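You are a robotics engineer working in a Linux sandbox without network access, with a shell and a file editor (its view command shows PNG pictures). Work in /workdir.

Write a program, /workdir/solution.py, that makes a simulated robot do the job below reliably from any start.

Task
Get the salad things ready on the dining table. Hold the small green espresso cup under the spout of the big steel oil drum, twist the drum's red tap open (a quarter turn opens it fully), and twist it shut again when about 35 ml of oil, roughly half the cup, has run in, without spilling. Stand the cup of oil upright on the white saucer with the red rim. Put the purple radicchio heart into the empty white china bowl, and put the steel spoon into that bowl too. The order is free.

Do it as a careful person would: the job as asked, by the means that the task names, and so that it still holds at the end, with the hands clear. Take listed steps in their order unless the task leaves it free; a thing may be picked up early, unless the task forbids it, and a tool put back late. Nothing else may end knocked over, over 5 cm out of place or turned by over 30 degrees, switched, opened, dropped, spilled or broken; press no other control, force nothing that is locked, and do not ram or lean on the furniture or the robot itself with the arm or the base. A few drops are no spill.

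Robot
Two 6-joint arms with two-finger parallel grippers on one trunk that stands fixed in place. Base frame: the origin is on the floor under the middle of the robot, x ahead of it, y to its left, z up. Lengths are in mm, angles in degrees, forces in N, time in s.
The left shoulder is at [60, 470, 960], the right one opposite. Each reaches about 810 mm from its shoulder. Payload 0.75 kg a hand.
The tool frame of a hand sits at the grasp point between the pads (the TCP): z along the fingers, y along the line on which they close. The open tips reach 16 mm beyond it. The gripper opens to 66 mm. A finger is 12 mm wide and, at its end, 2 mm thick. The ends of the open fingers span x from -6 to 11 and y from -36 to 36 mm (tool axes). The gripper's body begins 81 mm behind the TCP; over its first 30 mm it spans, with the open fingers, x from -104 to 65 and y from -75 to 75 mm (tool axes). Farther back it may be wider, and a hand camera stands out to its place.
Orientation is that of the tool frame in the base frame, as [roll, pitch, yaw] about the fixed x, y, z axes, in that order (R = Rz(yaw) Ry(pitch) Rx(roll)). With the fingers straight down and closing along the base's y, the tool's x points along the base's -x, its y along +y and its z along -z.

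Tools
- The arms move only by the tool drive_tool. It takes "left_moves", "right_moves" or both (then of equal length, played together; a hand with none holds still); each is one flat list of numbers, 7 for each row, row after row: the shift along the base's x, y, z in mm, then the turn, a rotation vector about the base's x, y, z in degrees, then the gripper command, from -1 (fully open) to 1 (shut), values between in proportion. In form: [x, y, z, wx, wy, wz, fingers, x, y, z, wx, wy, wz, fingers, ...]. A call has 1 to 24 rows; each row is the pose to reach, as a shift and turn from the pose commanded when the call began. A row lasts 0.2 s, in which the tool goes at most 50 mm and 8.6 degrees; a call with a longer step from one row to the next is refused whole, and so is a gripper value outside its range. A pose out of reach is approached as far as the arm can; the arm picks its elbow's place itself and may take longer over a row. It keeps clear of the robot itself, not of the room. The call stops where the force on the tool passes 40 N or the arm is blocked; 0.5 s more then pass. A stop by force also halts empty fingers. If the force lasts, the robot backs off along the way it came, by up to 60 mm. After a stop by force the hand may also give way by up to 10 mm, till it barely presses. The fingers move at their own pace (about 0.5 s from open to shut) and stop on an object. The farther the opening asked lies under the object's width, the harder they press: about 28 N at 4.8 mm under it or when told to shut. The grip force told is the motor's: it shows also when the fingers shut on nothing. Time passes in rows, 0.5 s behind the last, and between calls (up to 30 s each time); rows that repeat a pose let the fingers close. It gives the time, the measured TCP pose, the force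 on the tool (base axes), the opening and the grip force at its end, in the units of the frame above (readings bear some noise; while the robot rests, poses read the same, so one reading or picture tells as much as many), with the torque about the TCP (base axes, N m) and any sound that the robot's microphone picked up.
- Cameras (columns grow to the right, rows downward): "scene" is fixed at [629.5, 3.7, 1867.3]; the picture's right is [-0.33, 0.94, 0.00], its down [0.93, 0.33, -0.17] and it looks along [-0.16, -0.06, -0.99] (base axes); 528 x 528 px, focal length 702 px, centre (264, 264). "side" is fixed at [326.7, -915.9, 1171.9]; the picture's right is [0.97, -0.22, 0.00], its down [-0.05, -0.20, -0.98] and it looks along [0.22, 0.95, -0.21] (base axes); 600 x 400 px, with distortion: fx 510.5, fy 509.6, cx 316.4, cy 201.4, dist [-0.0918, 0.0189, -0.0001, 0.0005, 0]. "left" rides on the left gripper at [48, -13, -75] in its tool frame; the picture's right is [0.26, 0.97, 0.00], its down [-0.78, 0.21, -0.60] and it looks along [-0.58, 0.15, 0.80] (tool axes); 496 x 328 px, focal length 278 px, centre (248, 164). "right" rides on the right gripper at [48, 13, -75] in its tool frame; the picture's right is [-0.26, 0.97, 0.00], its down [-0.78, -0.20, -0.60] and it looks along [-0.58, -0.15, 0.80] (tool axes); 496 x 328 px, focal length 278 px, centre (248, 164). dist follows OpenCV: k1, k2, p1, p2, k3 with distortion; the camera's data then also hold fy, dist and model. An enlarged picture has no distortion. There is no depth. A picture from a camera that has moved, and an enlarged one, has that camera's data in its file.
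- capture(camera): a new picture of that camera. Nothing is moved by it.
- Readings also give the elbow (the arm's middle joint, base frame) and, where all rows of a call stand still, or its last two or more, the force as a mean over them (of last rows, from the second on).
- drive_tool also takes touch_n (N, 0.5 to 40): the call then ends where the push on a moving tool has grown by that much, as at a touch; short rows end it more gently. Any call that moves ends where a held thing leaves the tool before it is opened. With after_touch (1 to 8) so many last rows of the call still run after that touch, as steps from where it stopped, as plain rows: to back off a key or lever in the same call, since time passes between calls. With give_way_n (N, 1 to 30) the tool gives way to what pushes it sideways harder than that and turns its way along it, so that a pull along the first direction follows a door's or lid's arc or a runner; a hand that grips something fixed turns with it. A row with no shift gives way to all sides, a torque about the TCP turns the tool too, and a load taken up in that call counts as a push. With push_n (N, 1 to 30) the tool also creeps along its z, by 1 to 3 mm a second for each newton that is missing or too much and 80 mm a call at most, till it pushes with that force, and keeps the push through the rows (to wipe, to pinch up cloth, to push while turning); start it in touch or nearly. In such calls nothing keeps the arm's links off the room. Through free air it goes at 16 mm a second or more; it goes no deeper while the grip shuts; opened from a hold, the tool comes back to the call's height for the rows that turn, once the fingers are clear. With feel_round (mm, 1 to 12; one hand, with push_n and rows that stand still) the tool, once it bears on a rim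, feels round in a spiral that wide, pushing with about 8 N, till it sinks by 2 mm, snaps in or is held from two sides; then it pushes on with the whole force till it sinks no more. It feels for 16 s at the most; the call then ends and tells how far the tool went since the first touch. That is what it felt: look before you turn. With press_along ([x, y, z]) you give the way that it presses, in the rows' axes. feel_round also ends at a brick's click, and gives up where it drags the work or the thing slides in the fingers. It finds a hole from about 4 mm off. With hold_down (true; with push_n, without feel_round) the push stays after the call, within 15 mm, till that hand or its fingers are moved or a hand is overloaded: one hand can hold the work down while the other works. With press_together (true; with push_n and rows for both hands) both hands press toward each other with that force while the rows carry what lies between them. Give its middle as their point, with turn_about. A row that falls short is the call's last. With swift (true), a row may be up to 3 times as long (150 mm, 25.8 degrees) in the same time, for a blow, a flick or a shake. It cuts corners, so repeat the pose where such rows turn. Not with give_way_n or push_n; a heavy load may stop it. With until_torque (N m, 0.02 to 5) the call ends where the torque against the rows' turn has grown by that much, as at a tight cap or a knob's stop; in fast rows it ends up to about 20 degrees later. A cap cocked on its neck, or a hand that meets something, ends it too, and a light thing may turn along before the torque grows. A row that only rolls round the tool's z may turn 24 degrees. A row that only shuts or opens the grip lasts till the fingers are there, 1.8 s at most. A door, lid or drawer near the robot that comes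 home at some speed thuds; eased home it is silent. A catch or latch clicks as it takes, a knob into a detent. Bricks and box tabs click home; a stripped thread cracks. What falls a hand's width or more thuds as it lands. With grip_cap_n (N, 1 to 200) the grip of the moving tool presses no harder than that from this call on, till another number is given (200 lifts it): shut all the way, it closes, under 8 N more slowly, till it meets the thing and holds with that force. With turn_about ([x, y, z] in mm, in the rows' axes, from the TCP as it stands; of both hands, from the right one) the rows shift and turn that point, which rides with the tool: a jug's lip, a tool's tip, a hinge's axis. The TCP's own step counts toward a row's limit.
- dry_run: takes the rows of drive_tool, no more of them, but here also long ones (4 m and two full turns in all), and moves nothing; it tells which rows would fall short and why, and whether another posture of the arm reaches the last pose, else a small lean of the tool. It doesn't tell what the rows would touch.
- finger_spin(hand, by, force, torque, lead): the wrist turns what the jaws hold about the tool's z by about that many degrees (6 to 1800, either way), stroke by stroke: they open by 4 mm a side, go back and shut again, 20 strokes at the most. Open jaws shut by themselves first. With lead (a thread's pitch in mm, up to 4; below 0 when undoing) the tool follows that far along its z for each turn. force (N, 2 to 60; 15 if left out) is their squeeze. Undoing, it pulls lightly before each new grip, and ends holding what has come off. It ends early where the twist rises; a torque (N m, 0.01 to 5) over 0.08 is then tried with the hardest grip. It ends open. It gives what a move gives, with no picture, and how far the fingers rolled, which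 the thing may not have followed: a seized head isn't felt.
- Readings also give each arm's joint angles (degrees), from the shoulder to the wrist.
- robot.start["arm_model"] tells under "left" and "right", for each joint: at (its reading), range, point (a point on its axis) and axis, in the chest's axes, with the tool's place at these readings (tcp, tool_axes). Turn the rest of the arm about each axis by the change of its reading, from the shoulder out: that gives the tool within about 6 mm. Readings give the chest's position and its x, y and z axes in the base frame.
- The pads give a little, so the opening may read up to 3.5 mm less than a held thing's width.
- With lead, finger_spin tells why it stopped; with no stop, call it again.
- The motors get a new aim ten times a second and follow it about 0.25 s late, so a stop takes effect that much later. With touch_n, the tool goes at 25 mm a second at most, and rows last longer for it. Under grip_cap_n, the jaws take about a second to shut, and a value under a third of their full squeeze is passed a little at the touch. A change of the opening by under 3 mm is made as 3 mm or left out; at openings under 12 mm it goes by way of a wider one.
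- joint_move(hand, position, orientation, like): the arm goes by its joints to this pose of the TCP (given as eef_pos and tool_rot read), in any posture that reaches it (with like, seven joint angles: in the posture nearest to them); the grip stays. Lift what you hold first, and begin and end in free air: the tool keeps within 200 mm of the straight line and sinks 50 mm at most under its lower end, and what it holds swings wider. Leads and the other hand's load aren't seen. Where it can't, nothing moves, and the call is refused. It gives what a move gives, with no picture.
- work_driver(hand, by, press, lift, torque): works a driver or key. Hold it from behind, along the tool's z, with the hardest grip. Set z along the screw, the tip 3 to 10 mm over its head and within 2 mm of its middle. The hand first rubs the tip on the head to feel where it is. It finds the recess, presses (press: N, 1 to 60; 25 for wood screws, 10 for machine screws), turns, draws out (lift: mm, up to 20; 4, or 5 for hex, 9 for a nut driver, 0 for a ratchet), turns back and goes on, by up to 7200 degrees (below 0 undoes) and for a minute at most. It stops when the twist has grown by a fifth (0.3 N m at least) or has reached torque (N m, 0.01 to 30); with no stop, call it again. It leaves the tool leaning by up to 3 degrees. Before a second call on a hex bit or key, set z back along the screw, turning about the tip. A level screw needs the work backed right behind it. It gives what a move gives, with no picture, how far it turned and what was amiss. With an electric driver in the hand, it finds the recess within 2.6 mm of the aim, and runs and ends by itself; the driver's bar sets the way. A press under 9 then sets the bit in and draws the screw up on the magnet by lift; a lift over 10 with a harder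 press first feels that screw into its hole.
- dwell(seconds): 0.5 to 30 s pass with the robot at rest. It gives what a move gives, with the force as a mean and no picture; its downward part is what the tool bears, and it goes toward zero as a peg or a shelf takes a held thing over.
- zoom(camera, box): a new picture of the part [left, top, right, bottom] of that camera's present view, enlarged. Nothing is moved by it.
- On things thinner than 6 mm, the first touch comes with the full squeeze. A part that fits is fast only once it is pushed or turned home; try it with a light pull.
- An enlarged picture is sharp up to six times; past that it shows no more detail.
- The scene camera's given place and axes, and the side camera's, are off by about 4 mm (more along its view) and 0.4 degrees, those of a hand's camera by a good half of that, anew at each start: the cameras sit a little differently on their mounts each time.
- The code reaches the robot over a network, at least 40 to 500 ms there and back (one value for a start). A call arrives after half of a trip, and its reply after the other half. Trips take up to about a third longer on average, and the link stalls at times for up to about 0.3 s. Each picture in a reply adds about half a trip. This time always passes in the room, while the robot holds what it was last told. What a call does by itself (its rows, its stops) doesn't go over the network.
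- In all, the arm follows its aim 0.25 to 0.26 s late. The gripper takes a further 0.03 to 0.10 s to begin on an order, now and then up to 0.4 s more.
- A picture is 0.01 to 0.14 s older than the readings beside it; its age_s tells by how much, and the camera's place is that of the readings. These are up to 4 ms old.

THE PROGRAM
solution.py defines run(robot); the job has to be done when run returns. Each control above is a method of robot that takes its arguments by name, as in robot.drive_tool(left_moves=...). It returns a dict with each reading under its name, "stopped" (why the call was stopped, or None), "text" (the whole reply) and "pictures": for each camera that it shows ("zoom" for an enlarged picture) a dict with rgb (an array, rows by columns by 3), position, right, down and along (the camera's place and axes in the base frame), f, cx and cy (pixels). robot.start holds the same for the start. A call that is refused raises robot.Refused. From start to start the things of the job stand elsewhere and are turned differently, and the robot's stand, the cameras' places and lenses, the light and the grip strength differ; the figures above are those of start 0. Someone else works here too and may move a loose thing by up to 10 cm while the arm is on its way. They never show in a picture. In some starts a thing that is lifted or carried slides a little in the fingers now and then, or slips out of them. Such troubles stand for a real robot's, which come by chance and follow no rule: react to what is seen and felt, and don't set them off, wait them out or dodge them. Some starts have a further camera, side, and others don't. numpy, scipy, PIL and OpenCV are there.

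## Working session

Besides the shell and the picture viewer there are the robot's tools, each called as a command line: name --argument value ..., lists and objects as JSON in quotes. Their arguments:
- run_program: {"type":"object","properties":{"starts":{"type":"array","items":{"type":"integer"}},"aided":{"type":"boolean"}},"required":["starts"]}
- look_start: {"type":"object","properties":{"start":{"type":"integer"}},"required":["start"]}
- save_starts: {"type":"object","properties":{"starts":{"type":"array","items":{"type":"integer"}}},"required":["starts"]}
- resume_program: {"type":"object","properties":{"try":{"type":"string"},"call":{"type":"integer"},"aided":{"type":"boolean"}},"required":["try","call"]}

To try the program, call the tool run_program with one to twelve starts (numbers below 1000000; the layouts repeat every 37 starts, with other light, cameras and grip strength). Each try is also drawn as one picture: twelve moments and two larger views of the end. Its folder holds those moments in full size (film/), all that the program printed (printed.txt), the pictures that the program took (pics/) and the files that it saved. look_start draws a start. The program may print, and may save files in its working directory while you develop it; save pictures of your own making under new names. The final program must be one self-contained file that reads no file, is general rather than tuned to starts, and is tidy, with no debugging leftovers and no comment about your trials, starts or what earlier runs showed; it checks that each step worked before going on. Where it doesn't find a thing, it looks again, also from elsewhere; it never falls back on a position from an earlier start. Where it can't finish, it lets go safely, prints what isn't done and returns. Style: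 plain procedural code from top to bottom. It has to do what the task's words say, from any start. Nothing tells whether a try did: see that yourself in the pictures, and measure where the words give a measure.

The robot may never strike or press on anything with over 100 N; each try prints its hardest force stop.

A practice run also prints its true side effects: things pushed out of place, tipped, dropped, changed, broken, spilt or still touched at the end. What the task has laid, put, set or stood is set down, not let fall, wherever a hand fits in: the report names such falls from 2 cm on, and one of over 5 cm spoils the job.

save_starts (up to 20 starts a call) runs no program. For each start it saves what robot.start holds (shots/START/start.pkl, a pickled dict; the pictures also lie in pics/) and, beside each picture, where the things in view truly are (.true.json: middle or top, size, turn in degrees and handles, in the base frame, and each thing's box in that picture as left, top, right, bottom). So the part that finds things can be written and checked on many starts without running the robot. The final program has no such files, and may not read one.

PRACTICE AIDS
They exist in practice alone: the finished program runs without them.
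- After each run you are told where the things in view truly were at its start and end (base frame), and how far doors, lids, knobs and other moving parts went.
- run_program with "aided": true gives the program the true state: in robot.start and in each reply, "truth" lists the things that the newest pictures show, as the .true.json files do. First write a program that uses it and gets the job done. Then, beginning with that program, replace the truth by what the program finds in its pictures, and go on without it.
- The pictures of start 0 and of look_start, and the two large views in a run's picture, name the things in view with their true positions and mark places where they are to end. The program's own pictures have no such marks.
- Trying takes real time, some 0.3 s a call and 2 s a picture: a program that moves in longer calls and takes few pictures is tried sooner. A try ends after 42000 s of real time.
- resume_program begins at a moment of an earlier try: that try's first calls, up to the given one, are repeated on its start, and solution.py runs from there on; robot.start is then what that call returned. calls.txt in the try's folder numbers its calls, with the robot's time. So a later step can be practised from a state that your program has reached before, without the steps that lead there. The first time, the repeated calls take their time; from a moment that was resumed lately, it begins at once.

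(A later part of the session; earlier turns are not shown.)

```bash
cd /workdir && cat src/e_oil.py
```

```text
# The cup

CUP_DIP, TURNING_DIP = 30.0, 60.0
SKEWS = np.arange(-46.0, 47.0, 2.0)
UNDER_SPOUT = np.array([4.0, -8.0, -88.0])
SLIDE = 40.0


def cup_grasp(centre, skew=0.0, dip=CUP_DIP):
    """The left hand on a cup, pointing away from its shoulder or skewed from that."""
    heading = heading_of(centre - SHOULDER["left"]) + skew
    return centre + 14 * UP - 2 * level(heading), tool_axes(heading, dip)


def skew_costs(centre, skip=(), dip=CUP_DIP):
    tcp, axes = cup_grasp(centre, SKEWS, dip)
    crowd = sum(crowding(spread(hand_points(WIDE), tcp - back * axes[..., 2], axes), skip) for back in (0, 50))
    return crowd + strain("left", tcp, axes) + 0.05 * SKEWS ** 2


def take_cup(robot, tcp, axes):
    goal = close_in(robot, "left", "cup", tcp, axes, [(-8, 60), (-3, 28)])
    return goal and move(robot, "left", *goal, step=8.0, free=False) and grip(robot, "left", "cup", tcp, axes)


def turn_cup(robot, centre, skews):
    """Take the cup from above, where its handle is less in the way, and turn it on the spot."""
    if take_cup(robot, *cup_grasp(centre, skews[0], TURNING_DIP)) and lift_cup(robot, 10.0):
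        move(robot, "left", *as_read("left", *cup_grasp(centre + 10 * UP, skews[-1], TURNING_DIP)), step=10.0)
    put_down(robot, "left")


def pick_cup(robot):
    """Take the cup from the side, with its handle ahead of the fingers or between them."""
    find(robot, "lever")
    for turns_left in (2, 1, 0):
        find(robot, "cup")
        cup = things["cup"]
        off = np.abs(wrap(cup[3] - heading_of(cup[:3] - SHOULDER["left"]) - SKEWS))
        plain, steep = (skew_costs(cup[:3], ["cup"], dip) for dip in (CUP_DIP, TURNING_DIP))
        costs = plain + 3 * np.maximum(np.minimum(off - 42, 154 - off), 0) ** 2
        if costs.min() < max(plain.min() + 500, steep.min()) or not turns_left:
            break
        turn_cup(robot, cup[:3], SKEWS[steep <= steep.min() + 70])
    clear_of_spout = length(cup[:2] - things["lever"][:2]) > 36
    return take_cup(robot, *cup_grasp(cup[:3], SKEWS[costs.argmin()])) and (clear_of_spout or slide_cup(robot, -SLIDE))


def upright_at(q, tcp, cup_axis):
    """Joint angles near q, with its twist of the forearm, that hold the cup upright at a point."""
    def misses(change):
        at, axes = arm_pose("left", q + change * [1, 1, 0, 1, 0, 1, 1])
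        return np.r_[at - tcp, 100 * (axes @ cup_axis)[:2], 0.15 * change]

    return q + least_squares(misses, np.zeros(7), max_nfev=8).x * [1, 1, 0, 1, 0, 1, 1]


def move_cup(robot, centre, skew=0.0):
    """Carry the cup to a place, in a line that bulges out round the tap as far as it must."""
    arm = arms["left"]
    grasp = cup_grasp(centre, skew)
    tcp, axes = as_read("left", *grasp)
    change = arm_joints("left", *grasp) - arm["joints"]
    t = eased(int(max(length(tcp - arm["tcp"]) / 8, np.abs(change).max() / 4)) + 2)
    guesses = arm["joints"] + t * change
    points = np.vstack([hand_points(arm["gap"]), arm["load"]])
    lines = [arm["tcp"] + t * (tcp - arm["tcp"]) + np.sin(np.pi * t) * bulge * level(things["lever"][3])
             for bulge in (0, 30, 60, 90)]
    crowd = [crowding(spread(points, tcps - arm["bias"][0], arm_pose("left", guesses)[1]), room=8.0).max() for tcps in lines]
    tcps = lines[np.argmin(np.add(crowd, [0, 20, 30, 40]))]
    return follow(robot, "left", [upright_at(q, at, axes[2]) for q, at in zip(guesses, tcps)]) and holding("left")


def lift_cup(robot, by):
    return move(robot, "left", pose("left")[0] + by * UP, step=8.0) and holding("left")


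def slide_cup(robot, by):
    return abs(swivel(robot, "left", arms["left"]["joints"], by * eased(9)[:, 0]) - by) < 7 and holding("left")


def hover_cup(robot):
    """Feel for the table and hold the cup just off it, wherever it has slid in the fingers."""
    tcp, axes = pose("left")
    touched = touch_down(robot, "left", 24.0)
    height = pose("left")[0][2] + 3.5
    move(robot, "left", np.r_[tcp[:2], height], axes, step=6.0, free=False)
    trim_height(robot, "left", height)
    return touched and holding("left")


def cup_is_off(robot, point, by):
    """Whether the scene camera, unless its view is blocked, shows the cup far from a point of the tap's frame."""
    under = placed(UNDER_SPOUT + 3 * UP, things["lever"])
    picture = look(robot, "scene", under, 75.0)
    picture["seen"] &= ~behind(picture, placed(LEVER, things["lever"]), 0.001)
    if sample(picture["seen"], project(picture, under + CUP_MOUTH)).mean() < 0.35:
        return False
    cup, quality = find_on_table(picture, "cup", under, 20.0, 1.0)
    return quality < 0.3 or length((local(cup[:3], things["lever"]) - point)[:2]) > by


def stand_beside_spout(robot):
    """Standing the cup there sets it upright; it is located, unless the hand hides it, and gripped at the right height."""
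    under = placed(UNDER_SPOUT, things["lever"])
    beside = under - 58 * level(heading_of(under - SHOULDER["left"]))
    if not (lift_cup(robot, 30.0) and move_cup(robot, beside + 30 * UP) and touch_down(robot, "left", 54.0)
            and holding("left")):
        return False
    set_fingers(robot, "left", WIDE)
    arms["left"]["load"] = NOTHING
    tcp, height = pose("left")[0], as_read("left", *cup_grasp(beside))[0][2]
    if abs(tcp[2] - height) > 5:
        move(robot, "left", np.r_[tcp[:2], height], step=6.0)
    cup = from_above(robot, "cup", beside, 0.38)
    things["cup"] = upright(beside) if cup is None else cup
    return grip(robot, "left", "cup", *cup_grasp(things["cup"][:3]))


def hold_under_spout(robot):
    """The spout is barely higher than the cup, so the cup is slid in from the front, just off the table."""
    out = placed(UNDER_SPOUT, things["lever"]) - SHOULDER["left"]
    front = SHOULDER["left"] + turn(-np.degrees(SLIDE / length(out[:2])) * UP) @ out
    height = pose("left")[0][2]
    if not (lift_cup(robot, 10.0) and move_cup(robot, front + 8 * UP) and hover_cup(robot)
            and abs(pose("left")[0][2] - height - 3) < 8):
        return False
    if slide_cup(robot, SLIDE) and not cup_is_off(robot, UNDER_SPOUT, 9.0):
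        return True
    slide_cup(robot, -SLIDE)
    return False


# The tap

OIL_ML, MOST_AT_ONCE, USUAL_FLOW = 35.0, 15.0, 8.5
FORK, FORK_OPEN = 26.0, 38.0
OPEN_ANGLE = 36.0
FEEL, PRESS = 15.0, 19.0
WATCH = np.array([135.0, 95.0, 122.0])
CUP_INSIDE = np.array([[-22.0, 13.5], [-10.4, 22.0], [7.0, 23.9], [25.0, 24.9]])


def fork_pose(lever, slant, offset=(0.0, 0.0, 0.0)):
    """The right hand, camera on top, with its fingertips astride the lever or at an offset in the lever's frame."""
    skew, dip = slant
    axes = tool_axes(lever[3] + 180 + skew, dip, 180.0)
    tips = np.stack([36 - 0.22 * skew, -0.15 * skew, 0 * skew - 3], -1) + offset
    return placed(tips, lever) - 16 * axes[..., 2], axes


def fork_slant():
    """Skew and dip keep the right hand off the left one and its wrist bent; as much of them as the reach allows."""
    lever = things["lever"]
    least = np.clip(wrap(heading_of(lever[:3] - SHOULDER["right"]) - lever[3] + 180) + 7, 0, 17)

    def cost(skew, dip):
        return strain("right", *fork_pose(lever, (skew, dip), (-10, 0, 8))) - 10 * skew - 8 * dip

    return best_of(cost, [(least, 18), (15, 30)])[0]


def watch_pose(lever, slant):
    """The right hand with its camera looking past the lever at the cup's far wall."""
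    axes = tool_axes(lever[3] + 200 + slant[0] / 3, min(slant[1], 25.0), 180.0)
    return placed(WATCH, lever) - axes @ [48, 13, -75], axes


def unturned(lever):
    """A sighting of the lever with its known yaw, anchored where the fingers meet it."""
    yaw = things["lever"][3]
    return upright(placed([33, 0, 0], lever) - 33 * level(yaw), yaw)


def feel_lever(robot, slant):
    """The lever's place as the right arm reads it: seen from two places, and its top felt with the fingertips."""
    seen = things["lever"]
    for offset, reach in (((20, 25, 45), 35.0), ((0, 0, 34), 15.0)):
        move(robot, "right", *fork_pose(unturned(seen), slant, offset), step=12.0, width=54.0)
        picture = look(robot, "right")
        seen, quality = find_near(picture, MODELS["lever"], unturned(seen), reach)
        if quality < 0.55:
            return None
    move(robot, "right", *fork_pose(unturned(seen), slant, (0, 0, 34)), step=12.0)
    touched = set_fingers(robot, "right", 6.0, grip_cap_n=30.0) < 9 and touch_down(robot, "right", 42.0)
    tcp, axes = pose("right")
    guess = upright([*seen[:2], (tcp + axes @ [-6.5, 0, 16])[2] - 6], seen[3])
    lever = unturned(fit(picture, MODELS["lever"], seen, guess, [10, 10, 0.1, 10, 1, 1])[0])
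    move(robot, "right", tcp + 14 * UP, step=8.0, free=False)
    move(robot, "right", *fork_pose(lever, slant, (36, 6, 28)), step=12.0, width=FORK_OPEN)
    return lever if touched else None


def straddle(robot, lever, slant, out=0.0, aside=0.0):
    """Come in along the lever, a finger on either side of it, to an offset in its frame; false if the hand is off."""
    for offset in ((36, aside + 6, 0), (out, aside, 0)):
        tcp, axes = fork_pose(lever, slant, offset)
        move(robot, "right", tcp, axes, step=10.0, width=FORK_OPEN)
        trim_height(robot, "right", tcp[2])
        if np.any(np.abs((pose("right")[0] - tcp) @ axes_of(lever)) > [7.0, 7.0, 4.5]):
            return False
    return True


def press_shut(robot, q, stop, extra):
    """Push the lever against its stop, which is expected at a sideways offset from q; gives the offset reached."""
    return swivel(robot, "right", q, [stop - 3, stop + extra / 2] + [stop + extra] * 2, FORK)


def withdraw(robot, lever, slant):
    swivel(robot, "right", arms["right"]["joints"], [-4.0] * 3, FORK_OPEN)
    move(robot, "right", *fork_pose(lever, slant, (36, 6, 0)), step=10.0)
    move(robot, "right", *watch_pose(lever, slant), step=15.0, width=WIDE)


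def twist_tap(robot, lever, slant, rows):
    """Feel the stop, then swing the lever open, hold it for so many rows and swing it shut, all in one call."""
    if not straddle(robot, lever, slant):
        return False
    q = arms["right"]["joints"]
    stop = press_shut(robot, q, 4.0, FEEL)
    if not -8.0 < stop < FEEL - 2:
        return False
    tcp, axes = pose("right")
    arm = local(tcp + 16 * axes[:, 2], lever)[0] + 0.22 * slant[0]
    stroke = arm * np.tan(np.radians(OPEN_ANGLE)) + FORK - 8
    swing = np.r_[-4, -0.6 * stroke, [-stroke] * (rows + 1), -0.5 * stroke, 2, PRESS, PRESS]
    if swivel(robot, "right", q, stop + swing) < stop:
        press_shut(robot, q, stop, PRESS + 6)
    return True


def lever_angle(robot, lever):
    """How far the lever stands open, as seen from above or else from the right hand; any creep of the drum is noted."""
    seen = from_above(robot, "lever", things["lever"])
    if seen is None:
        seen, quality = find_near(look(robot, "right"), MODELS["lever"], lever, 25.0)
        return wrap(seen[3] - lever[3]) if quality > 0.8 else OPEN_ANGLE / 2
    lever[:2] += seen[:2] - things["lever"][:2]
    things["lever"][:2] = seen[:2]
    return wrap(seen[3] - things["lever"][3])


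def make_sure_shut(robot, slant):
    """Push harder at the lever's end while it looks open; what hard pushes leave of its angle is the camera's error."""
    lever = oil["lever"]
    for extra, tolerance in ((4, 2.0), (8, 3.5), (14, 5.0), (20, 8.0), (26, 8.0)):
        withdraw(robot, lever, slant)
        angle = lever_angle(robot, lever)
        if angle < tolerance:
            return
        aside = 44 * np.sin(np.radians(angle))
        straddle(robot, lever, slant, 8 - angle / 3, aside)
        press_shut(robot, arms["right"]["joints"], aside + 4, PRESS + extra)
    raise Unfinished("the tap could not be shut")


def oil_in(picture, cup):
    """Millilitres in the cup, from the line, level or slanted, at which its far wall turns from white to olive."""
    heights, around = np.arange(-20.0, 22.0, 0.25), np.arange(-70.0, 71.0, 2.0)
    eye = local(picture["position"], cup)
    z = heights[:, None, None] + np.outer(np.arange(-8, 9), np.sin(np.radians(around)))
    wall = np.interp(z, *CUP_INSIDE.T)[..., None] * level(heading_of(-eye) + around) + z[..., None] * UP
    at_rim = wall + (eye - wall) * (25.3 - wall[..., 2:]) / (eye[2] - wall[..., 2:])
    visible = length(at_rim[..., :2]) < 23
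    visible = visible[6:] & visible[:-6]
    blue = np.log(sample(cv2.GaussianBlur(picture["rgb"][..., 2], (0, 0), 1.0), project(picture, placed(wall, cup))) + 10)
    score = (np.sum(np.tanh(2.5 * (blue[6:] - blue[:-6])).clip(-0.2) * visible, 2) / np.maximum(visible.sum(2), 30)).max(1)
    if score.max() < 0.5:
        return 0.0
    return float(np.pi * np.sum(np.interp(heights[:score.argmax() + 3], *CUP_INSIDE.T) ** 2) * 0.25 / 1000 + 3.5)


def rim_in(picture, cup):
    """The cup's pose by its rim. The fit starts from too near, as an outline that is too small sticks inside the cup."""
    cup = search(picture, CUP_RIM, [upright(cup + 25 * unit(picture["position"] - cup))], 35.0, 1.2)
    for grain in (0.5, 0.3):
        cup, quality = fit(picture, CUP_RIM, cup, upright(cup[:3]), [5, 5, 5, 0.1, 6, 6], grain)
    return cup, quality


def measure_oil(robot, lever, expected):
    """Read the level with the right hand's camera; an unclear or surprising reading is repeated from other places."""
    under = placed(UNDER_SPOUT + 8 * UP, lever)
    readings = []
    for looks_left in (3, 2, 1, 0):
        picture = look(robot, "right", under + 20 * UP, 50.0, look(robot, "right"))
        cup, quality = rim_in(picture, under)
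        ml = oil_in(picture, cup)
        if quality > 0.4 and (ml or (looks_left < 2 and not oil["ml"])):
            readings.append(ml)
            if len(readings) > 1 or not oil["ml"] or abs(ml - expected) < 3:
                break
        move(robot, "right", pose("right")[0] + 12 * level(lever[3] + 90) + 8 * UP, step=12.0)
    if not readings:
        raise Unfinished("the oil's level could not be seen")
    return min(readings, key=lambda reading: abs(reading - expected))


def draw_oil(robot, slant):
    """Let the oil in by brisk turns of the tap, each timed by what the earlier ones brought."""
    lever, flow = None, USUAL_FLOW
    for _ in range(10):
        if oil["ml"] > OIL_ML - 2.5 or oil["seconds"] > 9.0 or not holding("left") or cup_is_off(robot, 0.0, 18.0):
            return
        if lever is None:
            lever = feel_lever(robot, slant)
            continue
        if oil["seconds"]:
            flow = max(oil["ml"] / oil["seconds"], USUAL_FLOW / 2)
        rows = int(np.clip(round(min(OIL_ML - oil["ml"], MOST_AT_ONCE) / flow / 0.2) - 1, 1, 16))
        oil["lever"] = lever
        twisted = twist_tap(robot, lever, slant, rows)
        make_sure_shut(robot, slant)
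        if twisted:
            oil["seconds"] += 0.2 * (rows + 1)
            oil["ml"] = measure_oil(robot, lever, flow * oil["seconds"])
        else:
            lever = None


def work_tap(robot, work):
    """Bring the right hand to the tap for some work; then take it away again, and a held cup from under the spout."""
    slant = fork_slant()
    ready = arm_joints("right", *fork_pose(things["lever"], slant, (40, 40, 60)))
    try:
        if travel(robot, "right", np.r_[PARKED[:4], ready[4:]]) and travel(robot, "right", ready):
            work(robot, slant)
    finally:
        back_away(robot, "right", 90.0)
        park(robot, "right")
        if holding("left"):
            hover_cup(robot)
            slide_cup(robot, -SLIDE)


def bring_under_spout(robot):
    for _ in range(3):
        if holding("left") and stand_beside_spout(robot) and hold_under_spout(robot):
            return True
    return False


def fill_cup(robot):
    for _ in range(5):
        if pick_cup(robot) and bring_under_spout(robot):
            work_tap(robot, draw_oil)
        if oil["ml"] > OIL_ML - 5:
            return
        put_down(robot, "left")
    raise Unfinished(f"about {oil['ml']:.0f} ml ran in")


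def carry_cup(robot, centre):
    return move_cup(robot, centre, SKEWS[skew_costs(centre - 24 * UP).argmin()])


def centre_over_saucer(robot):
    """Carry the cup over the saucer and centre it there by what the scene camera shows of both.

    A saucer that has been moved may lie hidden under the hand, so it is looked for from where the cup came.
    """
    arm = arms["left"]
    start = arm["tcp"] - arm["bias"][0] - 14 * UP
    for _ in range(7):
        over = things["saucer"][:3] + 45 * UP
        if not carry_cup(robot, over):
            return
        if has_stayed(robot, "saucer"):
            cup = from_above(robot, "cup", over)
            if cup is None or length(cup[:2] - over[:2]) < 5:
                return
            arm["bias"][0][:2] = (arm["tcp"] - cup_grasp(cup[:3])[0])[:2]
        elif not (carry_cup(robot, start) and survey(robot, ["saucer"])):
            return


def stands_on_saucer(robot):
    find(robot, "saucer")
    return (seen_from_above(robot, "cup", things["saucer"][:3] + 21 * UP)
            and length(things["cup"][:2] - things["saucer"][:2]) < 14)


def serve_cup(robot):
    for _ in range(4):
        if survey(robot, ["saucer"]) and (holding("left") or pick_cup(robot)) and lift_cup(robot, 28.0):
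            centre_over_saucer(robot)
        put_down(robot, "left")
        if stands_on_saucer(robot):
            return
    raise Unfinished("it could not be held")


def check_tap(robot):
    """The tap has to be shut still when all else is done."""
    if "lever" in things and oil["lever"] is not None and lever_angle(robot, oil["lever"]) > 3:
        work_tap(robot, make_sure_shut)
```

run_program --starts '[27,28,29,30,31,32,33,34,35,36]'

```text
start 27: the program ran to its end; ended at 366 s after 230 calls; force stops 0; side effects: spilled 10 ml, which were soaked up; picture: runs/052_start27/film.png
truly, at the start (base frame, mm): espresso cup middle [460.0, 205.0, 816.0], turned 135.0 degrees; saucer middle [410.0, 83.0, 797.0], turned -155.0 degrees; radicchio heart middle [658.0, 35.0, 816.0], turned 135.0 degrees; china bowl middle [700.0, -148.0, 829.0], turned 135.0 degrees; spoon middle [507.0, 4.0, 799.0], turned -126.0 degrees; oil tap middle [592.0, 125.0, 904.0], turned to 0.0 degrees (shut 0.0, open 90.0); oil drum middle [718.0, 252.0, 1032.0], turned -45.0 degrees
truly, at the end (base frame, mm): espresso cup middle [424.0, 79.0, 824.0], turned 25.0 degrees; saucer middle [410.0, 83.0, 797.0], turned -155.0 degrees; radicchio heart middle [666.0, -133.0, 833.0], turned 99.0 degrees; china bowl middle [699.0, -149.0, 829.0], turned 136.0 degrees; spoon middle [738.0, -164.0, 844.0], turned 146.0 degrees; oil tap middle [582.0, 133.0, 904.0], turned to -0.0 degrees (shut 0.0, open 90.0); oil drum middle [713.0, 254.0, 1032.0], turned -47.0 degrees; oil drum lid middle [739.0, 278.0, 1214.0], turned -47.0 degrees
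truly, parts that move: oil tap turns from 0 (shut) to 90 (open) degrees: 0 at the start, 0 to 27 on the way, -0 at the end
Not done: the cup is not half full of oil (the oil's level could not be seen).

start 28: the program ran to its end; ended at 330 s after 209 calls; force stops 0; side effects: none; picture: runs/052_start28/film.png
truly, at the start (base frame, mm): espresso cup middle [493.0, 55.0, 816.0], turned 128.0 degrees; saucer middle [361.0, 13.0, 797.0], turned 149.0 degrees; radicchio heart middle [658.0, -35.0, 816.0], turned 135.0 degrees; china bowl middle [700.0, -219.0, 829.0], turned 135.0 degrees; spoon middle [490.0, -127.0, 799.0], turned -60.0 degrees; oil tap middle [592.0, 54.0, 904.0], turned to 0.0 degrees (shut 0.0, open 90.0)
truly, at the end (base frame, mm): espresso cup middle [356.0, 24.0, 824.0], turned 118.0 degrees; saucer middle [361.0, 13.0, 797.0], turned 150.0 degrees; radicchio heart middle [667.0, -219.0, 831.0], turned 115.0 degrees; china bowl middle [701.0, -223.0, 829.0], turned 129.0 degrees; spoon middle [730.0, -262.0, 845.0], turned 135.0 degrees; oil drum middle [718.0, 181.0, 1032.0], turned -44.0 degrees
truly, parts that move: oil tap turns from 0 (shut) to 90 (open) degrees: 0 at the start, 0 to 0 on the way, 0 at the end

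start 29: the program ran to its end; ended at 332 s after 188 calls; force stops 0; side effects: none; picture: runs/052_start29/film.png
truly, at the start (base frame, mm): espresso cup middle [473.0, 90.0, 816.0], turned 128.0 degrees; saucer middle [416.0, -37.0, 797.0], turned -107.0 degrees; radicchio heart middle [658.0, -35.0, 816.0], turned 135.0 degrees; china bowl middle [700.0, -219.0, 829.0], turned 135.0 degrees; spoon middle [516.0, -120.0, 799.0], turned -135.0 degrees; oil tap middle [592.0, 54.0, 904.0], turned to 0.0 degrees (shut 0.0, open 90.0)
truly, at the end (base frame, mm): espresso cup middle [414.0, -28.0, 824.0], turned 96.0 degrees; saucer middle [416.0, -37.0, 797.0], turned -107.0 degrees; radicchio heart middle [674.0, -218.0, 831.0], turned 96.0 degrees; china bowl middle [701.0, -221.0, 829.0], turned 134.0 degrees; spoon middle [735.0, -264.0, 847.0], turned 140.0 degrees; oil drum middle [718.0, 181.0, 1032.0], turned -44.0 degrees
truly, parts that move: oil tap turns from 0 (shut) to 90 (open) degrees: 0 at the start, 0 to 0 on the way, -0 at the end

start 30: the program ran to its end; ended at 312 s after 195 calls; force stops 0; side effects: none; picture: runs/052_start30/film.png
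truly, at the start (base frame, mm): espresso cup middle [460.0, 134.0, 816.0], turned 135.0 degrees; saucer middle [395.0, 6.0, 797.0], turned 136.0 degrees; radicchio heart middle [658.0, -35.0, 816.0], turned 135.0 degrees; china bowl middle [700.0, -219.0, 829.0], turned 135.0 degrees; spoon middle [515.0, -52.0, 799.0], turned 37.0 degrees; oil tap middle [592.0, 54.0, 904.0], turned to 0.0 degrees (shut 0.0, open 90.0)
truly, at the end (base frame, mm): espresso cup middle [398.0, 14.0, 824.0], turned 93.0 degrees; saucer middle [395.0, 6.0, 797.0], turned 136.0 degrees; radicchio heart middle [664.0, -220.0, 826.0], turned 123.0 degrees; china bowl middle [697.0, -218.0, 829.0], turned 133.0 degrees; spoon middle [722.0, -252.0, 845.0], turned 106.0 degrees; oil drum middle [718.0, 182.0, 1032.0], turned -44.0 degrees
truly, parts that move: oil tap turns from 0 (shut) to 90 (open) degrees: 0 at the start, 0 to 0 on the way, -0 at the end

start 31: the program ran to its end; ended at 414 s after 234 calls; force stops 1, the hardest at 40 N; side effects: none; picture: runs/052_start31/film.png
truly, at the start (base frame, mm): espresso cup middle [434.0, 124.0, 816.0], turned -125.0 degrees; saucer middle [457.0, -42.0, 797.0], turned 52.0 degrees; radicchio heart middle [658.0, -35.0, 816.0], turned 135.0 degrees; china bowl middle [700.0, -219.0, 829.0], turned 135.0 degrees; spoon middle [516.0, -120.0, 799.0], turned -135.0 degrees; oil tap middle [592.0, 54.0, 904.0], turned to 0.0 degrees (shut 0.0, open 90.0)
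truly, at the end (base frame, mm): espresso cup middle [457.0, -55.0, 824.0], turned -87.0 degrees; saucer middle [458.0, -42.0, 797.0], turned 52.0 degrees; radicchio heart middle [718.0, -198.0, 832.0], turned 150.0 degrees; china bowl middle [698.0, -219.0, 829.0], turned 135.0 degrees; spoon middle [720.0, -257.0, 844.0], turned 144.0 degrees; oil drum middle [717.0, 182.0, 1032.0], turned -45.0 degrees
truly, parts that move: oil tap turns from 0 (shut) to 90 (open) degrees: 0 at the start, 0 to 3.4 on the way, -0 at the end

start 32: the program ran to its end; ended at 366 s after 199 calls; force stops 0; side effects: none; picture: runs/052_start32/film.png
truly, at the start (base frame, mm): espresso cup middle [542.0, 102.0, 816.0], turned -47.0 degrees; saucer middle [426.0, 33.0, 797.0], turned -135.0 degrees; radicchio heart middle [650.0, -100.0, 816.0], turned -99.0 degrees; china bowl middle [771.0, -219.0, 829.0], turned 135.0 degrees; spoon middle [543.0, -42.0, 799.0], turned -142.0 degrees
truly, at the end (base frame, mm): espresso cup middle [434.0, 24.0, 824.0], turned -81.0 degrees; saucer middle [426.0, 33.0, 797.0], turned -135.0 degrees; radicchio heart middle [754.0, -240.0, 827.0], turned -64.0 degrees; china bowl middle [768.0, -218.0, 829.0], turned 137.0 degrees; spoon middle [763.0, -169.0, 847.0], turned -81.0 degrees
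truly, parts that move: oil tap turns from 0 (shut) to 90 (open) degrees: 0 at the start, 0 to 0 on the way, -0 at the end

start 33: the program ran to its end; ended at 387 s after 219 calls; force stops 0; side effects: none; picture: runs/052_start33/film.png
truly, at the start (base frame, mm): espresso cup middle [460.0, 134.0, 816.0], turned 135.0 degrees; saucer middle [405.0, 11.0, 797.0], turned -175.0 degrees; radicchio heart middle [658.0, -35.0, 816.0], turned 135.0 degrees; china bowl middle [700.0, -219.0, 829.0], turned 135.0 degrees; spoon middle [543.0, -133.0, 799.0], turned 71.0 degrees; oil tap middle [592.0, 54.0, 904.0], turned to 0.0 degrees (shut 0.0, open 90.0)
truly, at the end (base frame, mm): espresso cup middle [406.0, 19.0, 824.0], turned 97.0 degrees; saucer middle [405.0, 11.0, 797.0], turned -175.0 degrees; radicchio heart middle [668.0, -216.0, 820.0], turned 73.0 degrees; china bowl middle [679.0, -234.0, 829.0], turned 136.0 degrees; spoon middle [709.0, -284.0, 847.0], turned 155.0 degrees; oil drum middle [718.0, 182.0, 1032.0], turned -44.0 degrees
truly, parts that move: oil tap turns from 0 (shut) to 90 (open) degrees: 0 at the start, 0 to 0.9 on the way, 0 at the end

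start 34: the program ran to its end; ended at 424 s after 217 calls; force stops 0; side effects: none; picture: runs/052_start34/film.png
truly, at the start (base frame, mm): espresso cup middle [372.0, 76.0, 816.0], turned -149.0 degrees; saucer middle [426.0, -23.0, 797.0], turned -47.0 degrees; radicchio heart middle [658.0, -35.0, 816.0], turned 135.0 degrees; china bowl middle [700.0, -219.0, 829.0], turned 135.0 degrees; spoon middle [506.0, -108.0, 799.0], turned 40.0 degrees; oil tap middle [592.0, 54.0, 904.0], turned to 0.0 degrees (shut 0.0, open 90.0)
truly, at the end (base frame, mm): espresso cup middle [433.0, -37.0, 824.0], turned -81.0 degrees; saucer middle [426.0, -23.0, 797.0], turned -47.0 degrees; radicchio heart middle [677.0, -242.0, 832.0], turned 138.0 degrees; china bowl middle [700.0, -219.0, 829.0], turned 136.0 degrees; spoon middle [711.0, -173.0, 845.0], turned -108.0 degrees; oil drum middle [718.0, 181.0, 1032.0], turned -44.0 degrees
truly, parts that move: oil tap turns from 0 (shut) to 90 (open) degrees: 0 at the start, 0 to 0 on the way, 0 at the end

start 35: the program ran to its end; ended at 338 s after 187 calls; force stops 0; side effects: none; picture: runs/052_start35/film.png
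truly, at the start (base frame, mm): espresso cup middle [458.0, 111.0, 816.0], turned -50.0 degrees; saucer middle [397.0, -30.0, 797.0], turned 133.0 degrees; radicchio heart middle [658.0, -35.0, 816.0], turned 135.0 degrees; china bowl middle [700.0, -219.0, 829.0], turned 135.0 degrees; spoon middle [519.0, -81.0, 799.0], turned -134.0 degrees; oil tap middle [592.0, 54.0, 904.0], turned to 0.0 degrees (shut 0.0, open 90.0)
truly, at the end (base frame, mm): espresso cup middle [396.0, -42.0, 824.0], turned -91.0 degrees; saucer middle [397.0, -30.0, 797.0], turned 133.0 degrees; radicchio heart middle [659.0, -216.0, 827.0], turned 135.0 degrees; china bowl middle [696.0, -221.0, 829.0], turned 135.0 degrees; spoon middle [727.0, -195.0, 843.0], turned -123.0 degrees; oil drum middle [718.0, 181.0, 1032.0], turned -44.0 degrees
truly, parts that move: oil tap turns from 0 (shut) to 90 (open) degrees: 0 at the start, 0 to 0 on the way, -0 at the end

start 36: the program ran to its end; ended at 432 s after 194 calls; force stops 0; side effects: none; picture: runs/052_start36/film.png
truly, at the start (base frame, mm): espresso cup middle [541.0, 20.0, 816.0], turned 142.0 degrees; saucer middle [390.0, -8.0, 797.0], turned -100.0 degrees; radicchio heart middle [658.0, -35.0, 816.0], turned 135.0 degrees; china bowl middle [700.0, -219.0, 829.0], turned 135.0 degrees; spoon middle [523.0, -119.0, 799.0], turned 49.0 degrees; oil tap middle [592.0, 54.0, 904.0], turned to 0.0 degrees (shut 0.0, open 90.0)
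truly, at the end (base frame, mm): espresso cup middle [552.0, 108.0, 816.0], turned 150.0 degrees; saucer middle [390.0, -8.0, 797.0], turned -100.0 degrees; radicchio heart middle [697.0, -191.0, 822.0], turned 101.0 degrees; china bowl middle [700.0, -219.0, 829.0], turned 135.0 degrees; spoon middle [721.0, -256.0, 845.0], turned 145.0 degrees; oil drum middle [718.0, 181.0, 1032.0], turned -45.0 degrees
truly, parts that move: oil tap turns from 0 (shut) to 90 (open) degrees: 0 at the start, 0 to 0 on the way, -0 at the end
Not done: the cup is not half full of oil (the cup was not found).
Not done: the cup is not on the saucer (the cup was not found).
```

View /workdir/runs/052_start27/film.png

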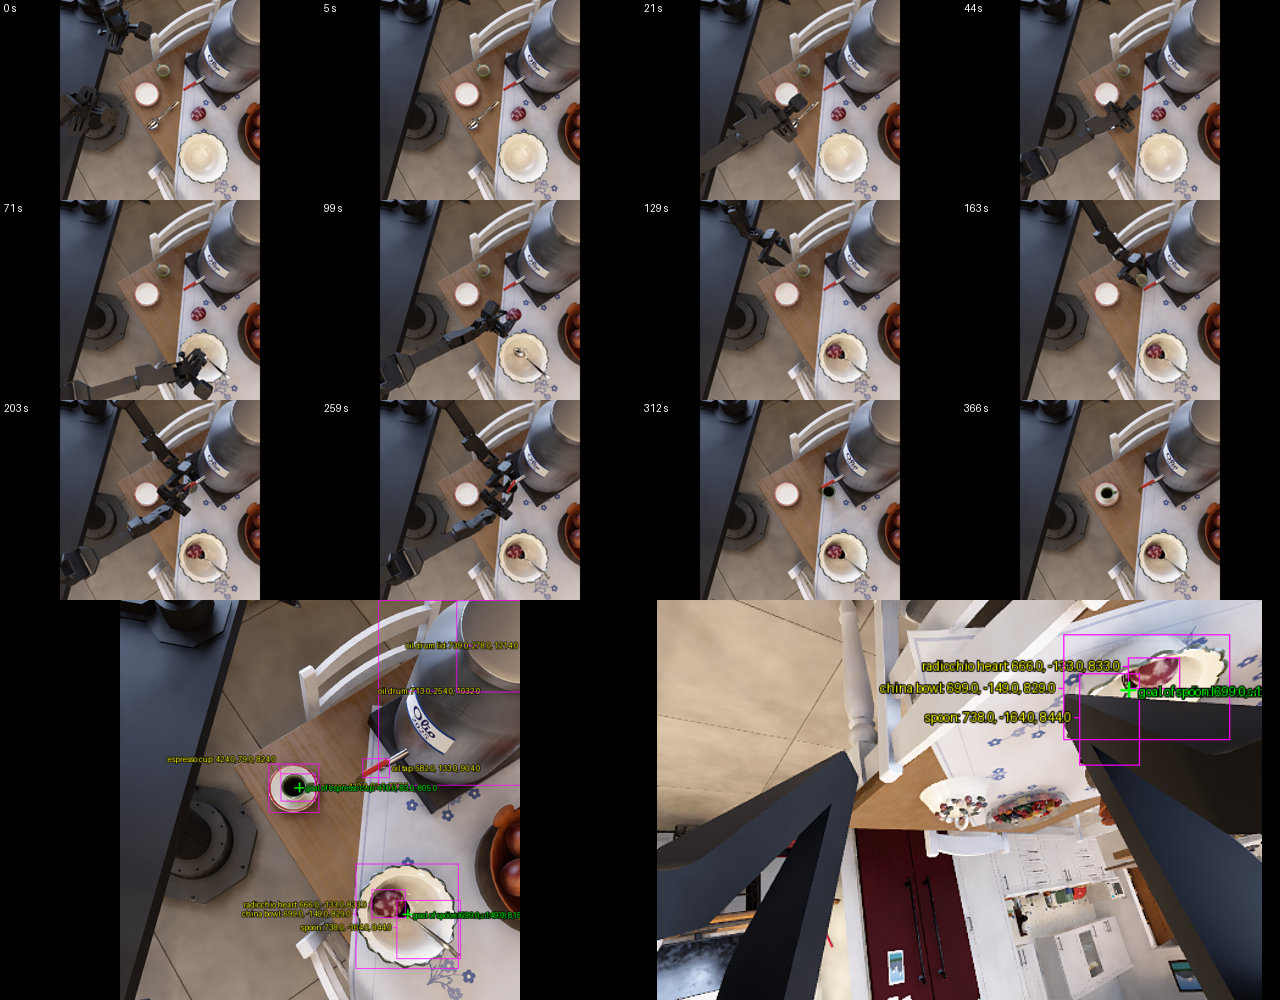

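View /workdir/runs/052_start36/film.png

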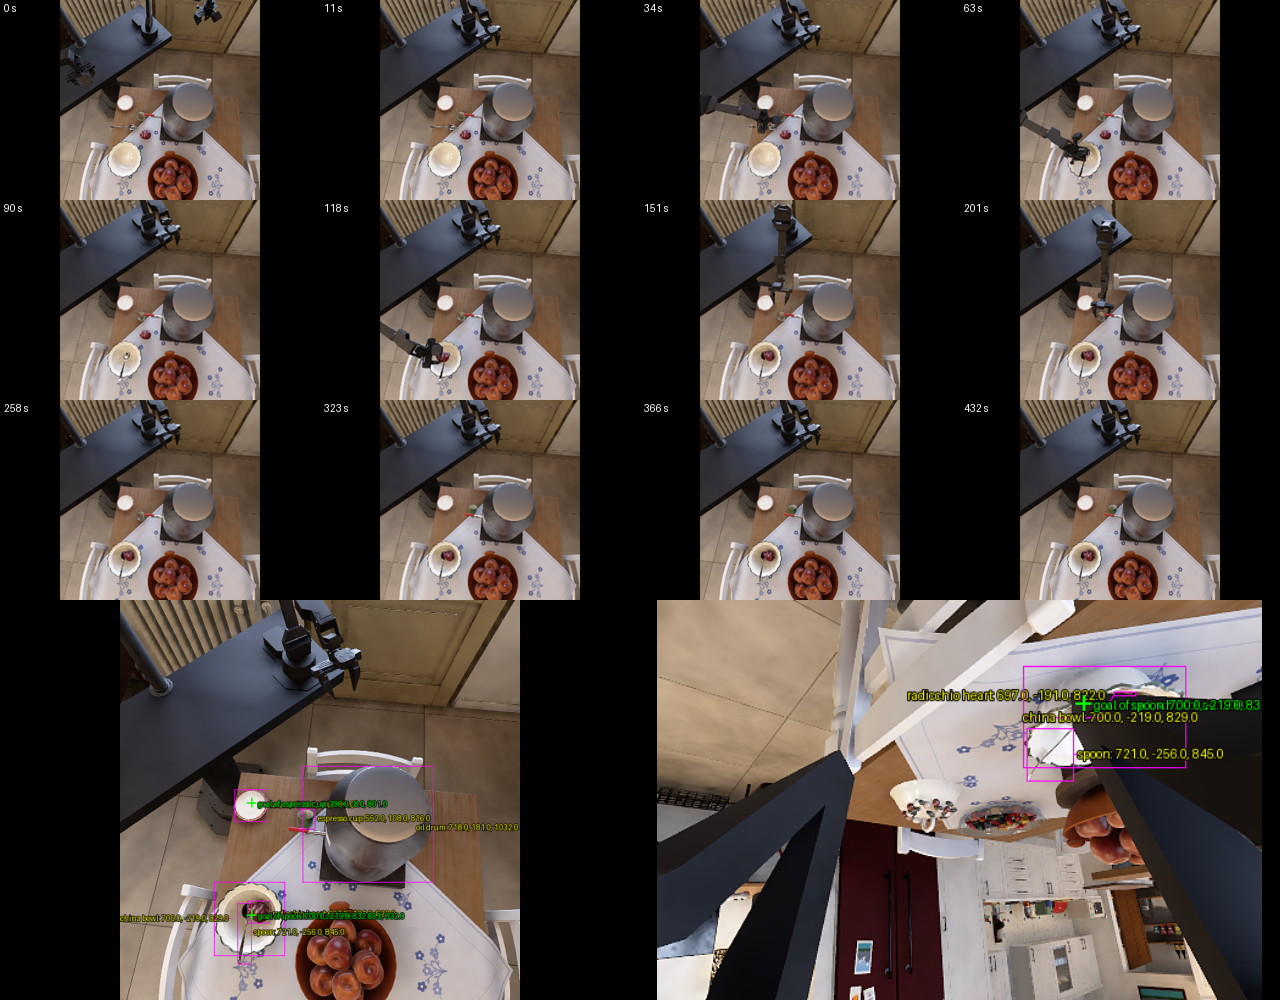

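```bash
cd /workdir && cut -c1-220 runs/052_start27/calls.txt | sed -n 85,235p; ls runs/052_start27 runs/052_start27/pics | head -30
```

```text
85 132.2 s zoom
86 133.8 s drive_tool
87 133.9 s capture
88 136.3 s drive_tool
89 139.2 s drive_tool
90 141.4 s drive_tool
91 145.6 s drive_tool
92 147.7 s drive_tool
93 149.2 s drive_tool
94 151.0 s drive_tool
95 152.8 s drive_tool
96 154.3 s drive_tool
97 156.5 s drive_tool
98 157.4 s drive_tool
99 159.4 s drive_tool
100 159.5 s zoom
101 162.5 s drive_tool
102 163.9 s drive_tool
103 166.7 s drive_tool
104 168.7 s drive_tool
105 170.4 s drive_tool
106 171.4 s drive_tool
107 172.7 s drive_tool
108 173.7 s drive_tool
109 174.6 s drive_tool
110 177.2 s drive_tool
111 177.2 s zoom
112 181.4 s drive_tool
113 185.1 s drive_tool
114 187.2 s drive_tool
115 192.5 s drive_tool
116 193.5 s drive_tool
117 193.5 s zoom
118 195.4 s drive_tool
119 195.5 s capture
120 197.8 s drive_tool
121 197.8 s capture
122 199.2 s drive_tool
123 201.2 s drive_tool
124 203.2 s drive_tool
125 205.1 s drive_tool
126 207.1 s drive_tool
127 209.1 s drive_tool
128 211.1 s drive_tool
129 212.1 s drive_tool
130 213.6 s drive_tool
131 216.1 s drive_tool
132 216.2 s zoom
133 218.0 s drive_tool
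134 219.0 s drive_tool
135 221.3 s drive_tool
136 222.6 s drive_tool
137 226.2 s drive_tool
138 227.3 s drive_tool
139 229.5 s drive_tool
140 232.2 s drive_tool
141 232.3 s zoom
142 232.5 s capture
143 232.5 s zoom
144 232.7 s zoom
145 235.9 s drive_tool
146 236.9 s drive_tool
147 237.9 s drive_tool
148 240.0 s drive_tool
149 241.4 s drive_tool
150 245.6 s drive_tool
151 246.9 s drive_tool
152 248.1 s drive_tool
153 250.5 s drive_tool
154 253.0 s drive_tool
155 253.1 s zoom
156 256.0 s drive_tool
157 256.9 s drive_tool
158 259.1 s drive_tool
159 260.4 s drive_tool
160 261.7 s drive_tool
161 263.9 s drive_tool
162 266.6 s drive_tool
163 266.7 s zoom
164 266.9 s capture
165 266.9 s zoom
166 268.4 s drive_tool
167 268.5 s capture
168 268.6 s zoom
169 270.1 s drive_tool
170 270.1 s capture
171 270.2 s zoom
172 271.7 s drive_tool
173 271.7 s capture
174 271.8 s zoom
175 273.3 s drive_tool
176 275.4 s drive_tool
177 279.4 s drive_tool
178 283.0 s drive_tool
179 284.3 s drive_tool
180 285.1 s joint_move
181 287.1 s drive_tool
182 289.1 s drive_tool
183 290.0 s drive_tool
184 291.4 s drive_tool
185 292.4 s drive_tool
186 294.9 s drive_tool
187 296.9 s drive_tool
188 299.0 s drive_tool
189 300.0 s drive_tool
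190 302.0 s drive_tool
191 303.9 s drive_tool
192 309.3 s drive_tool
193 311.0 s drive_tool
194 311.7 s joint_move
195 311.8 s zoom
196 311.9 s zoom
197 312.2 s capture
198 312.4 s zoom
199 317.9 s drive_tool
200 320.5 s drive_tool
201 322.0 s drive_tool
202 322.1 s capture
203 322.2 s zoom
204 323.9 s drive_tool
205 323.9 s capture
206 326.1 s drive_tool
207 329.1 s drive_tool
208 331.7 s drive_tool
209 333.9 s drive_tool
210 339.9 s drive_tool
211 341.1 s drive_tool
212 341.1 s zoom
213 341.3 s zoom
214 342.8 s drive_tool
215 342.9 s zoom
216 343.0 s zoom
217 345.1 s drive_tool
218 346.9 s drive_tool
219 348.6 s drive_tool
220 350.4 s drive_tool
221 352.0 s drive_tool
222 353.9 s drive_tool
223 354.9 s drive_tool
224 357.3 s drive_tool
225 359.2 s drive_tool
226 364.6 s drive_tool
227 365.4 s joint_move
228 365.5 s zoom
229 365.6 s zoom
230 365.8 s zoom
runs/052_start27:
calls.txt
film
film.png
pics
printed.txt
solution.py

runs/052_start27/pics:
000_left.json
000_left.png
000_right.json
000_right.png
000_scene.json
000_scene.png
000_side.json
000_side.png
003_scene.json
003_scene.png
004_zoom.json
004_zoom.png
005_scene.json
005_scene.png
006_zoom.json
006_zoom.png
007_scene.json
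007_scene.png
008_zoom.json
008_zoom.png
009_scene.json
```

```bash
cd /workdir && ls runs/052_start27/pics | grep png | tr '\n' ' '; echo; ls runs/052_start27/film; cat > mont.py <<'E'
import sys,cv2,numpy as np,glob,os
out=sys.argv[1]; size=int(sys.argv[2]); cols=int(sys.argv[3]); files=sys.argv[4:]
ims=[]
for f in files:
    im=cv2.imread(f)
    h,w=im.shape[:2]; s=size/max(h,w)
    im=cv2.resize(im,(int(w*s),int(h*s)),interpolation=cv2.INTER_AREA if s<1 else cv2.INTER_CUBIC)
    c=np.zeros((size,size,3),np.uint8); c[:im.shape[0],:im.shape[1]]=im
    cv2.putText(c,os.path.basename(f),(4,16),0,0.55,(0,255,255),2)
    ims.append(c)
while len(ims)%cols: ims.append(np.zeros((size,size,3),np.uint8))
cv2.imwrite(out,np.vstack([np.hstack(ims[i:i+cols]) for i in range(0,len(ims),cols)]))
E
cat wrap.py | head -80; cat mk.sh
```

```text
000_left.png 000_right.png 000_scene.png 000_side.png 003_scene.png 004_zoom.png 005_scene.png 006_zoom.png 007_scene.png 008_zoom.png 009_scene.png 010_zoom.png 011_scene.png 012_zoom.png 013_scene.png 014_zoom.png 015_zoom.png 016_zoom.png 020_right.png 021_zoom.png 028_zoom.png 032_right.png 049_zoom.png 061_zoom.png 062_zoom.png 063_zoom.png 064_zoom.png 065_zoom.png 066_zoom.png 071_right.png 072_zoom.png 075_right.png 082_zoom.png 093_zoom.png 094_zoom.png 095_zoom.png 096_zoom.png 097_zoom.png 102_left.png 103_zoom.png 105_left.png 121_zoom.png 134_zoom.png 142_zoom.png 144_right.png 146_right.png 159_zoom.png 169_zoom.png 170_right.png 171_zoom.png 172_zoom.png 184_zoom.png 193_zoom.png 194_right.png 195_zoom.png 197_right.png 198_zoom.png 200_right.png 201_zoom.png 203_right.png 204_zoom.png 228_zoom.png 229_zoom.png 230_scene.png 231_zoom.png 235_left.png 236_zoom.png 238_left.png 246_zoom.png 247_zoom.png 249_zoom.png 250_zoom.png 264_zoom.png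 265_zoom.png 266_zoom.png 
00_0s.png
01_5s.png
02_21s.png
03_44s.png
04_71s.png
05_99s.png
06_129s.png
07_163s.png
08_203s.png
09_259s.png
10_312s.png
11_366s.png


# ---- development wrapper ----
import traceback, time as _time
from PIL import Image
np.set_printoptions(precision=1,suppress=True,linewidth=220)
NAMES={'cup':'espresso cup','saucer':'saucer','radicchio':'radicchio heart','bowl':'china bowl','spoon':'spoon','lever':'oil tap'}
D={'n':0,'t':0,'T':{},'k':0}
def true_pose(n):
    t=D['T'].get(NAMES[n])
    if t is None: return None
    c=np.array(t['centre'],float); yaw=t.get('yaw',0)
    if n=='cup': c=c-11*level(yaw)
    if n=='saucer': c[2]=803
    if n=='bowl': c[2]=864
    if n=='radicchio': yaw+=90
    if n=='lever': c=np.array([*t['pivot'][:2],904.]); yaw=225+t['now']
    return np.r_[c,wrap(yaw),t.get('tilt',0),0]
def say(*a):
    with open('log.txt','a') as f: print(f"[{D['n']} {D['t']:.0f}s]",*a,file=f)
class Proxy:
    def __init__(s,r): s.r=r; s.start=D['start']=r.start; s.Refused=r.Refused; s.note(r.start)
    def note(s,rep):
        D['t']=rep.get('clock',D['t'])
        if 'left_force' in rep: D['rep']=rep
        for t in rep.get('truth') or []: D['T'][t['name']]=t
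    def __getattr__(s,k):
        def f(**kw):
            D['n']+=1
            try: rep=getattr(s.r,k)(**kw)
            except s.Refused as e: say('REFUSED',k,str(e)[:300]); raise
            s.note(rep)
            if rep.get('stopped'): say('STOPPED',k,rep['stopped'])
            if 'out of reach' in rep.get('text',''): say('SHORT',[l for l in rep['text'].split('\n') if 'out of reach' in l])
            if k in ('drive_tool','dry_run','joint_move'):
                with open('text.txt','a') as f: f.write(f"[{D['n']}] {rep.get('text')}\n")
            for key in rep:
                if 'sound' in key and rep[key]: say('SOUND',rep[key])
            return rep
        return f
def overlay(tag,p,model,x,size=260):
    rad=size_of(model)+20
    v=facing(p,x[:3],rad,2*rad/size); im=np.clip(v['rgb'],0,255).astype(np.uint8); im[~v['seen']]=im[~v['seen']]//2+np.uint8([0,0,70])
    for a in project(v,placed(contour(v,model,x)[0],x)): cv2.circle(im,(int(a.real),int(a.imag)),1,(0,255,255),-1)
    D['k']+=1; Image.fromarray(cv2.resize(im,(size,size))).save(f"o{D['n']:03d}_{D['k']:02d}_{tag}.png")
def hook(name,after):
    f=globals()[name]
    def g(*a,**k):
        r=f(*a,**k); after(r,*a,**k); return r
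    globals()[name]=g
def diff(x,n):
    t=true_pose(n)
    return '' if t is None else f'true {t[:5]} err {x[:3]-t[:3]}'
def _near(r,p,m,*a,**k):
    n=([n for n in MODELS if MODELS[n]['shade']==m['shade'].split()[-1] and n!='saucer']+['cup'])[0]; say('near',n,r[0],f'q{r[1]:.2f}',diff(r[0],n)); overlay(n,p,m,r[0])
hook('find_near',_near)
def _table(r,p,n,c,reach,grain):
    if reach<400 or r[1]<.5: say('top',n,r[0][:4],f'q{r[1]:.2f}',diff(r[0],n))
    if reach<400 and r[1]<.8: overlay('top'+n,p,MODELS[n],r[0])
hook('find_on_table',_table)
def hdr(axes): return Rotation.from_matrix(axes).as_euler('ZYZ',degrees=True)-[0,90,0]
def _follow(r,robot,hand,path,*a,**k):
    t,R=arm_pose(hand,path[-1]); A=arms[hand]
    say(' ',hand[0],len(path),'at',A['tcp'],hdr(A['axes']).round(),'err',A['tcp']-t,f"rot {length(turn_of(A['axes']@R.T)):.1f} gap {A['gap']:.1f}",'q',A['joints'].round()[[0,1,3,4,5,6]],'F',np.round(D['rep'][hand+'_force']),'sag',A['sag'][[1,3]],'' if r else 'STOP')
hook('follow',_follow)
hook('grip',lambda r,robot,hand,n,*a: say('grip',n,r,arms[hand]['gap'],'bias',arms[hand].get('bias',[0])[0]))
hook('touch_down',lambda r,*a: say('touch',r))
hook('lies_in_bowl',lambda r,robot,n: say('in bowl',n,r,things.get(n),D['T'].get(NAMES[n])))
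hook('stands_on_saucer',lambda r,robot: say('on saucer',r,things.get('cup'),D['T'].get(NAMES['cup'])))
hook('straddle',lambda r,*a: say('straddle',r))
hook('has_stayed',lambda r,robot,n: say('stayed',n,r))
hook('rear_up',lambda r,*a: say('REAR UP'))
hook('lever_angle',lambda r,*a: say('lever angle',round(r,1)))
hook('turn_cup',lambda r,*a: say('TURNED CUP'))
hook('fit',lambda r,p,m,x,g,doubt,*a: say('bowlfit',r[0],f'q{r[1]:.2f}') if list(doubt)==[5,5,0.1,10,5,5] else None)
hook('fork_slant',lambda r: say('slant',r))
def _oil(r,p,cup):
    e=local(p['position'],cup)-25*UP
    say('OIL',round(r,1),cup,f'elev {np.degrees(np.arctan2(e[2],length(e[:2]))):.0f}',D['T'].get(NAMES['cup'])); overlay('oil',p,CUP_RIM,cup,400); keep('oil',p)
hook('oil_in',_oil)
#!/bin/sh
# mk.sh [trial.py]  -> solution.py with the development wrapper
cat src/*.py wrap.py $1 > solution.py && python -c "import solution"
```

```bash
cd /workdir/runs/052_start27/pics && python3 /workdir/mont.py /workdir/m1.png 400 4 121_zoom.png 134_zoom.png 142_zoom.png 146_right.png 159_zoom.png 169_zoom.png 170_right.png 171_zoom.png 172_zoom.png 184_zoom.png 193_zoom.png 194_right.png 195_zoom.png 204_zoom.png 229_zoom.png 266_zoom.png
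```

```text
(no output)
```

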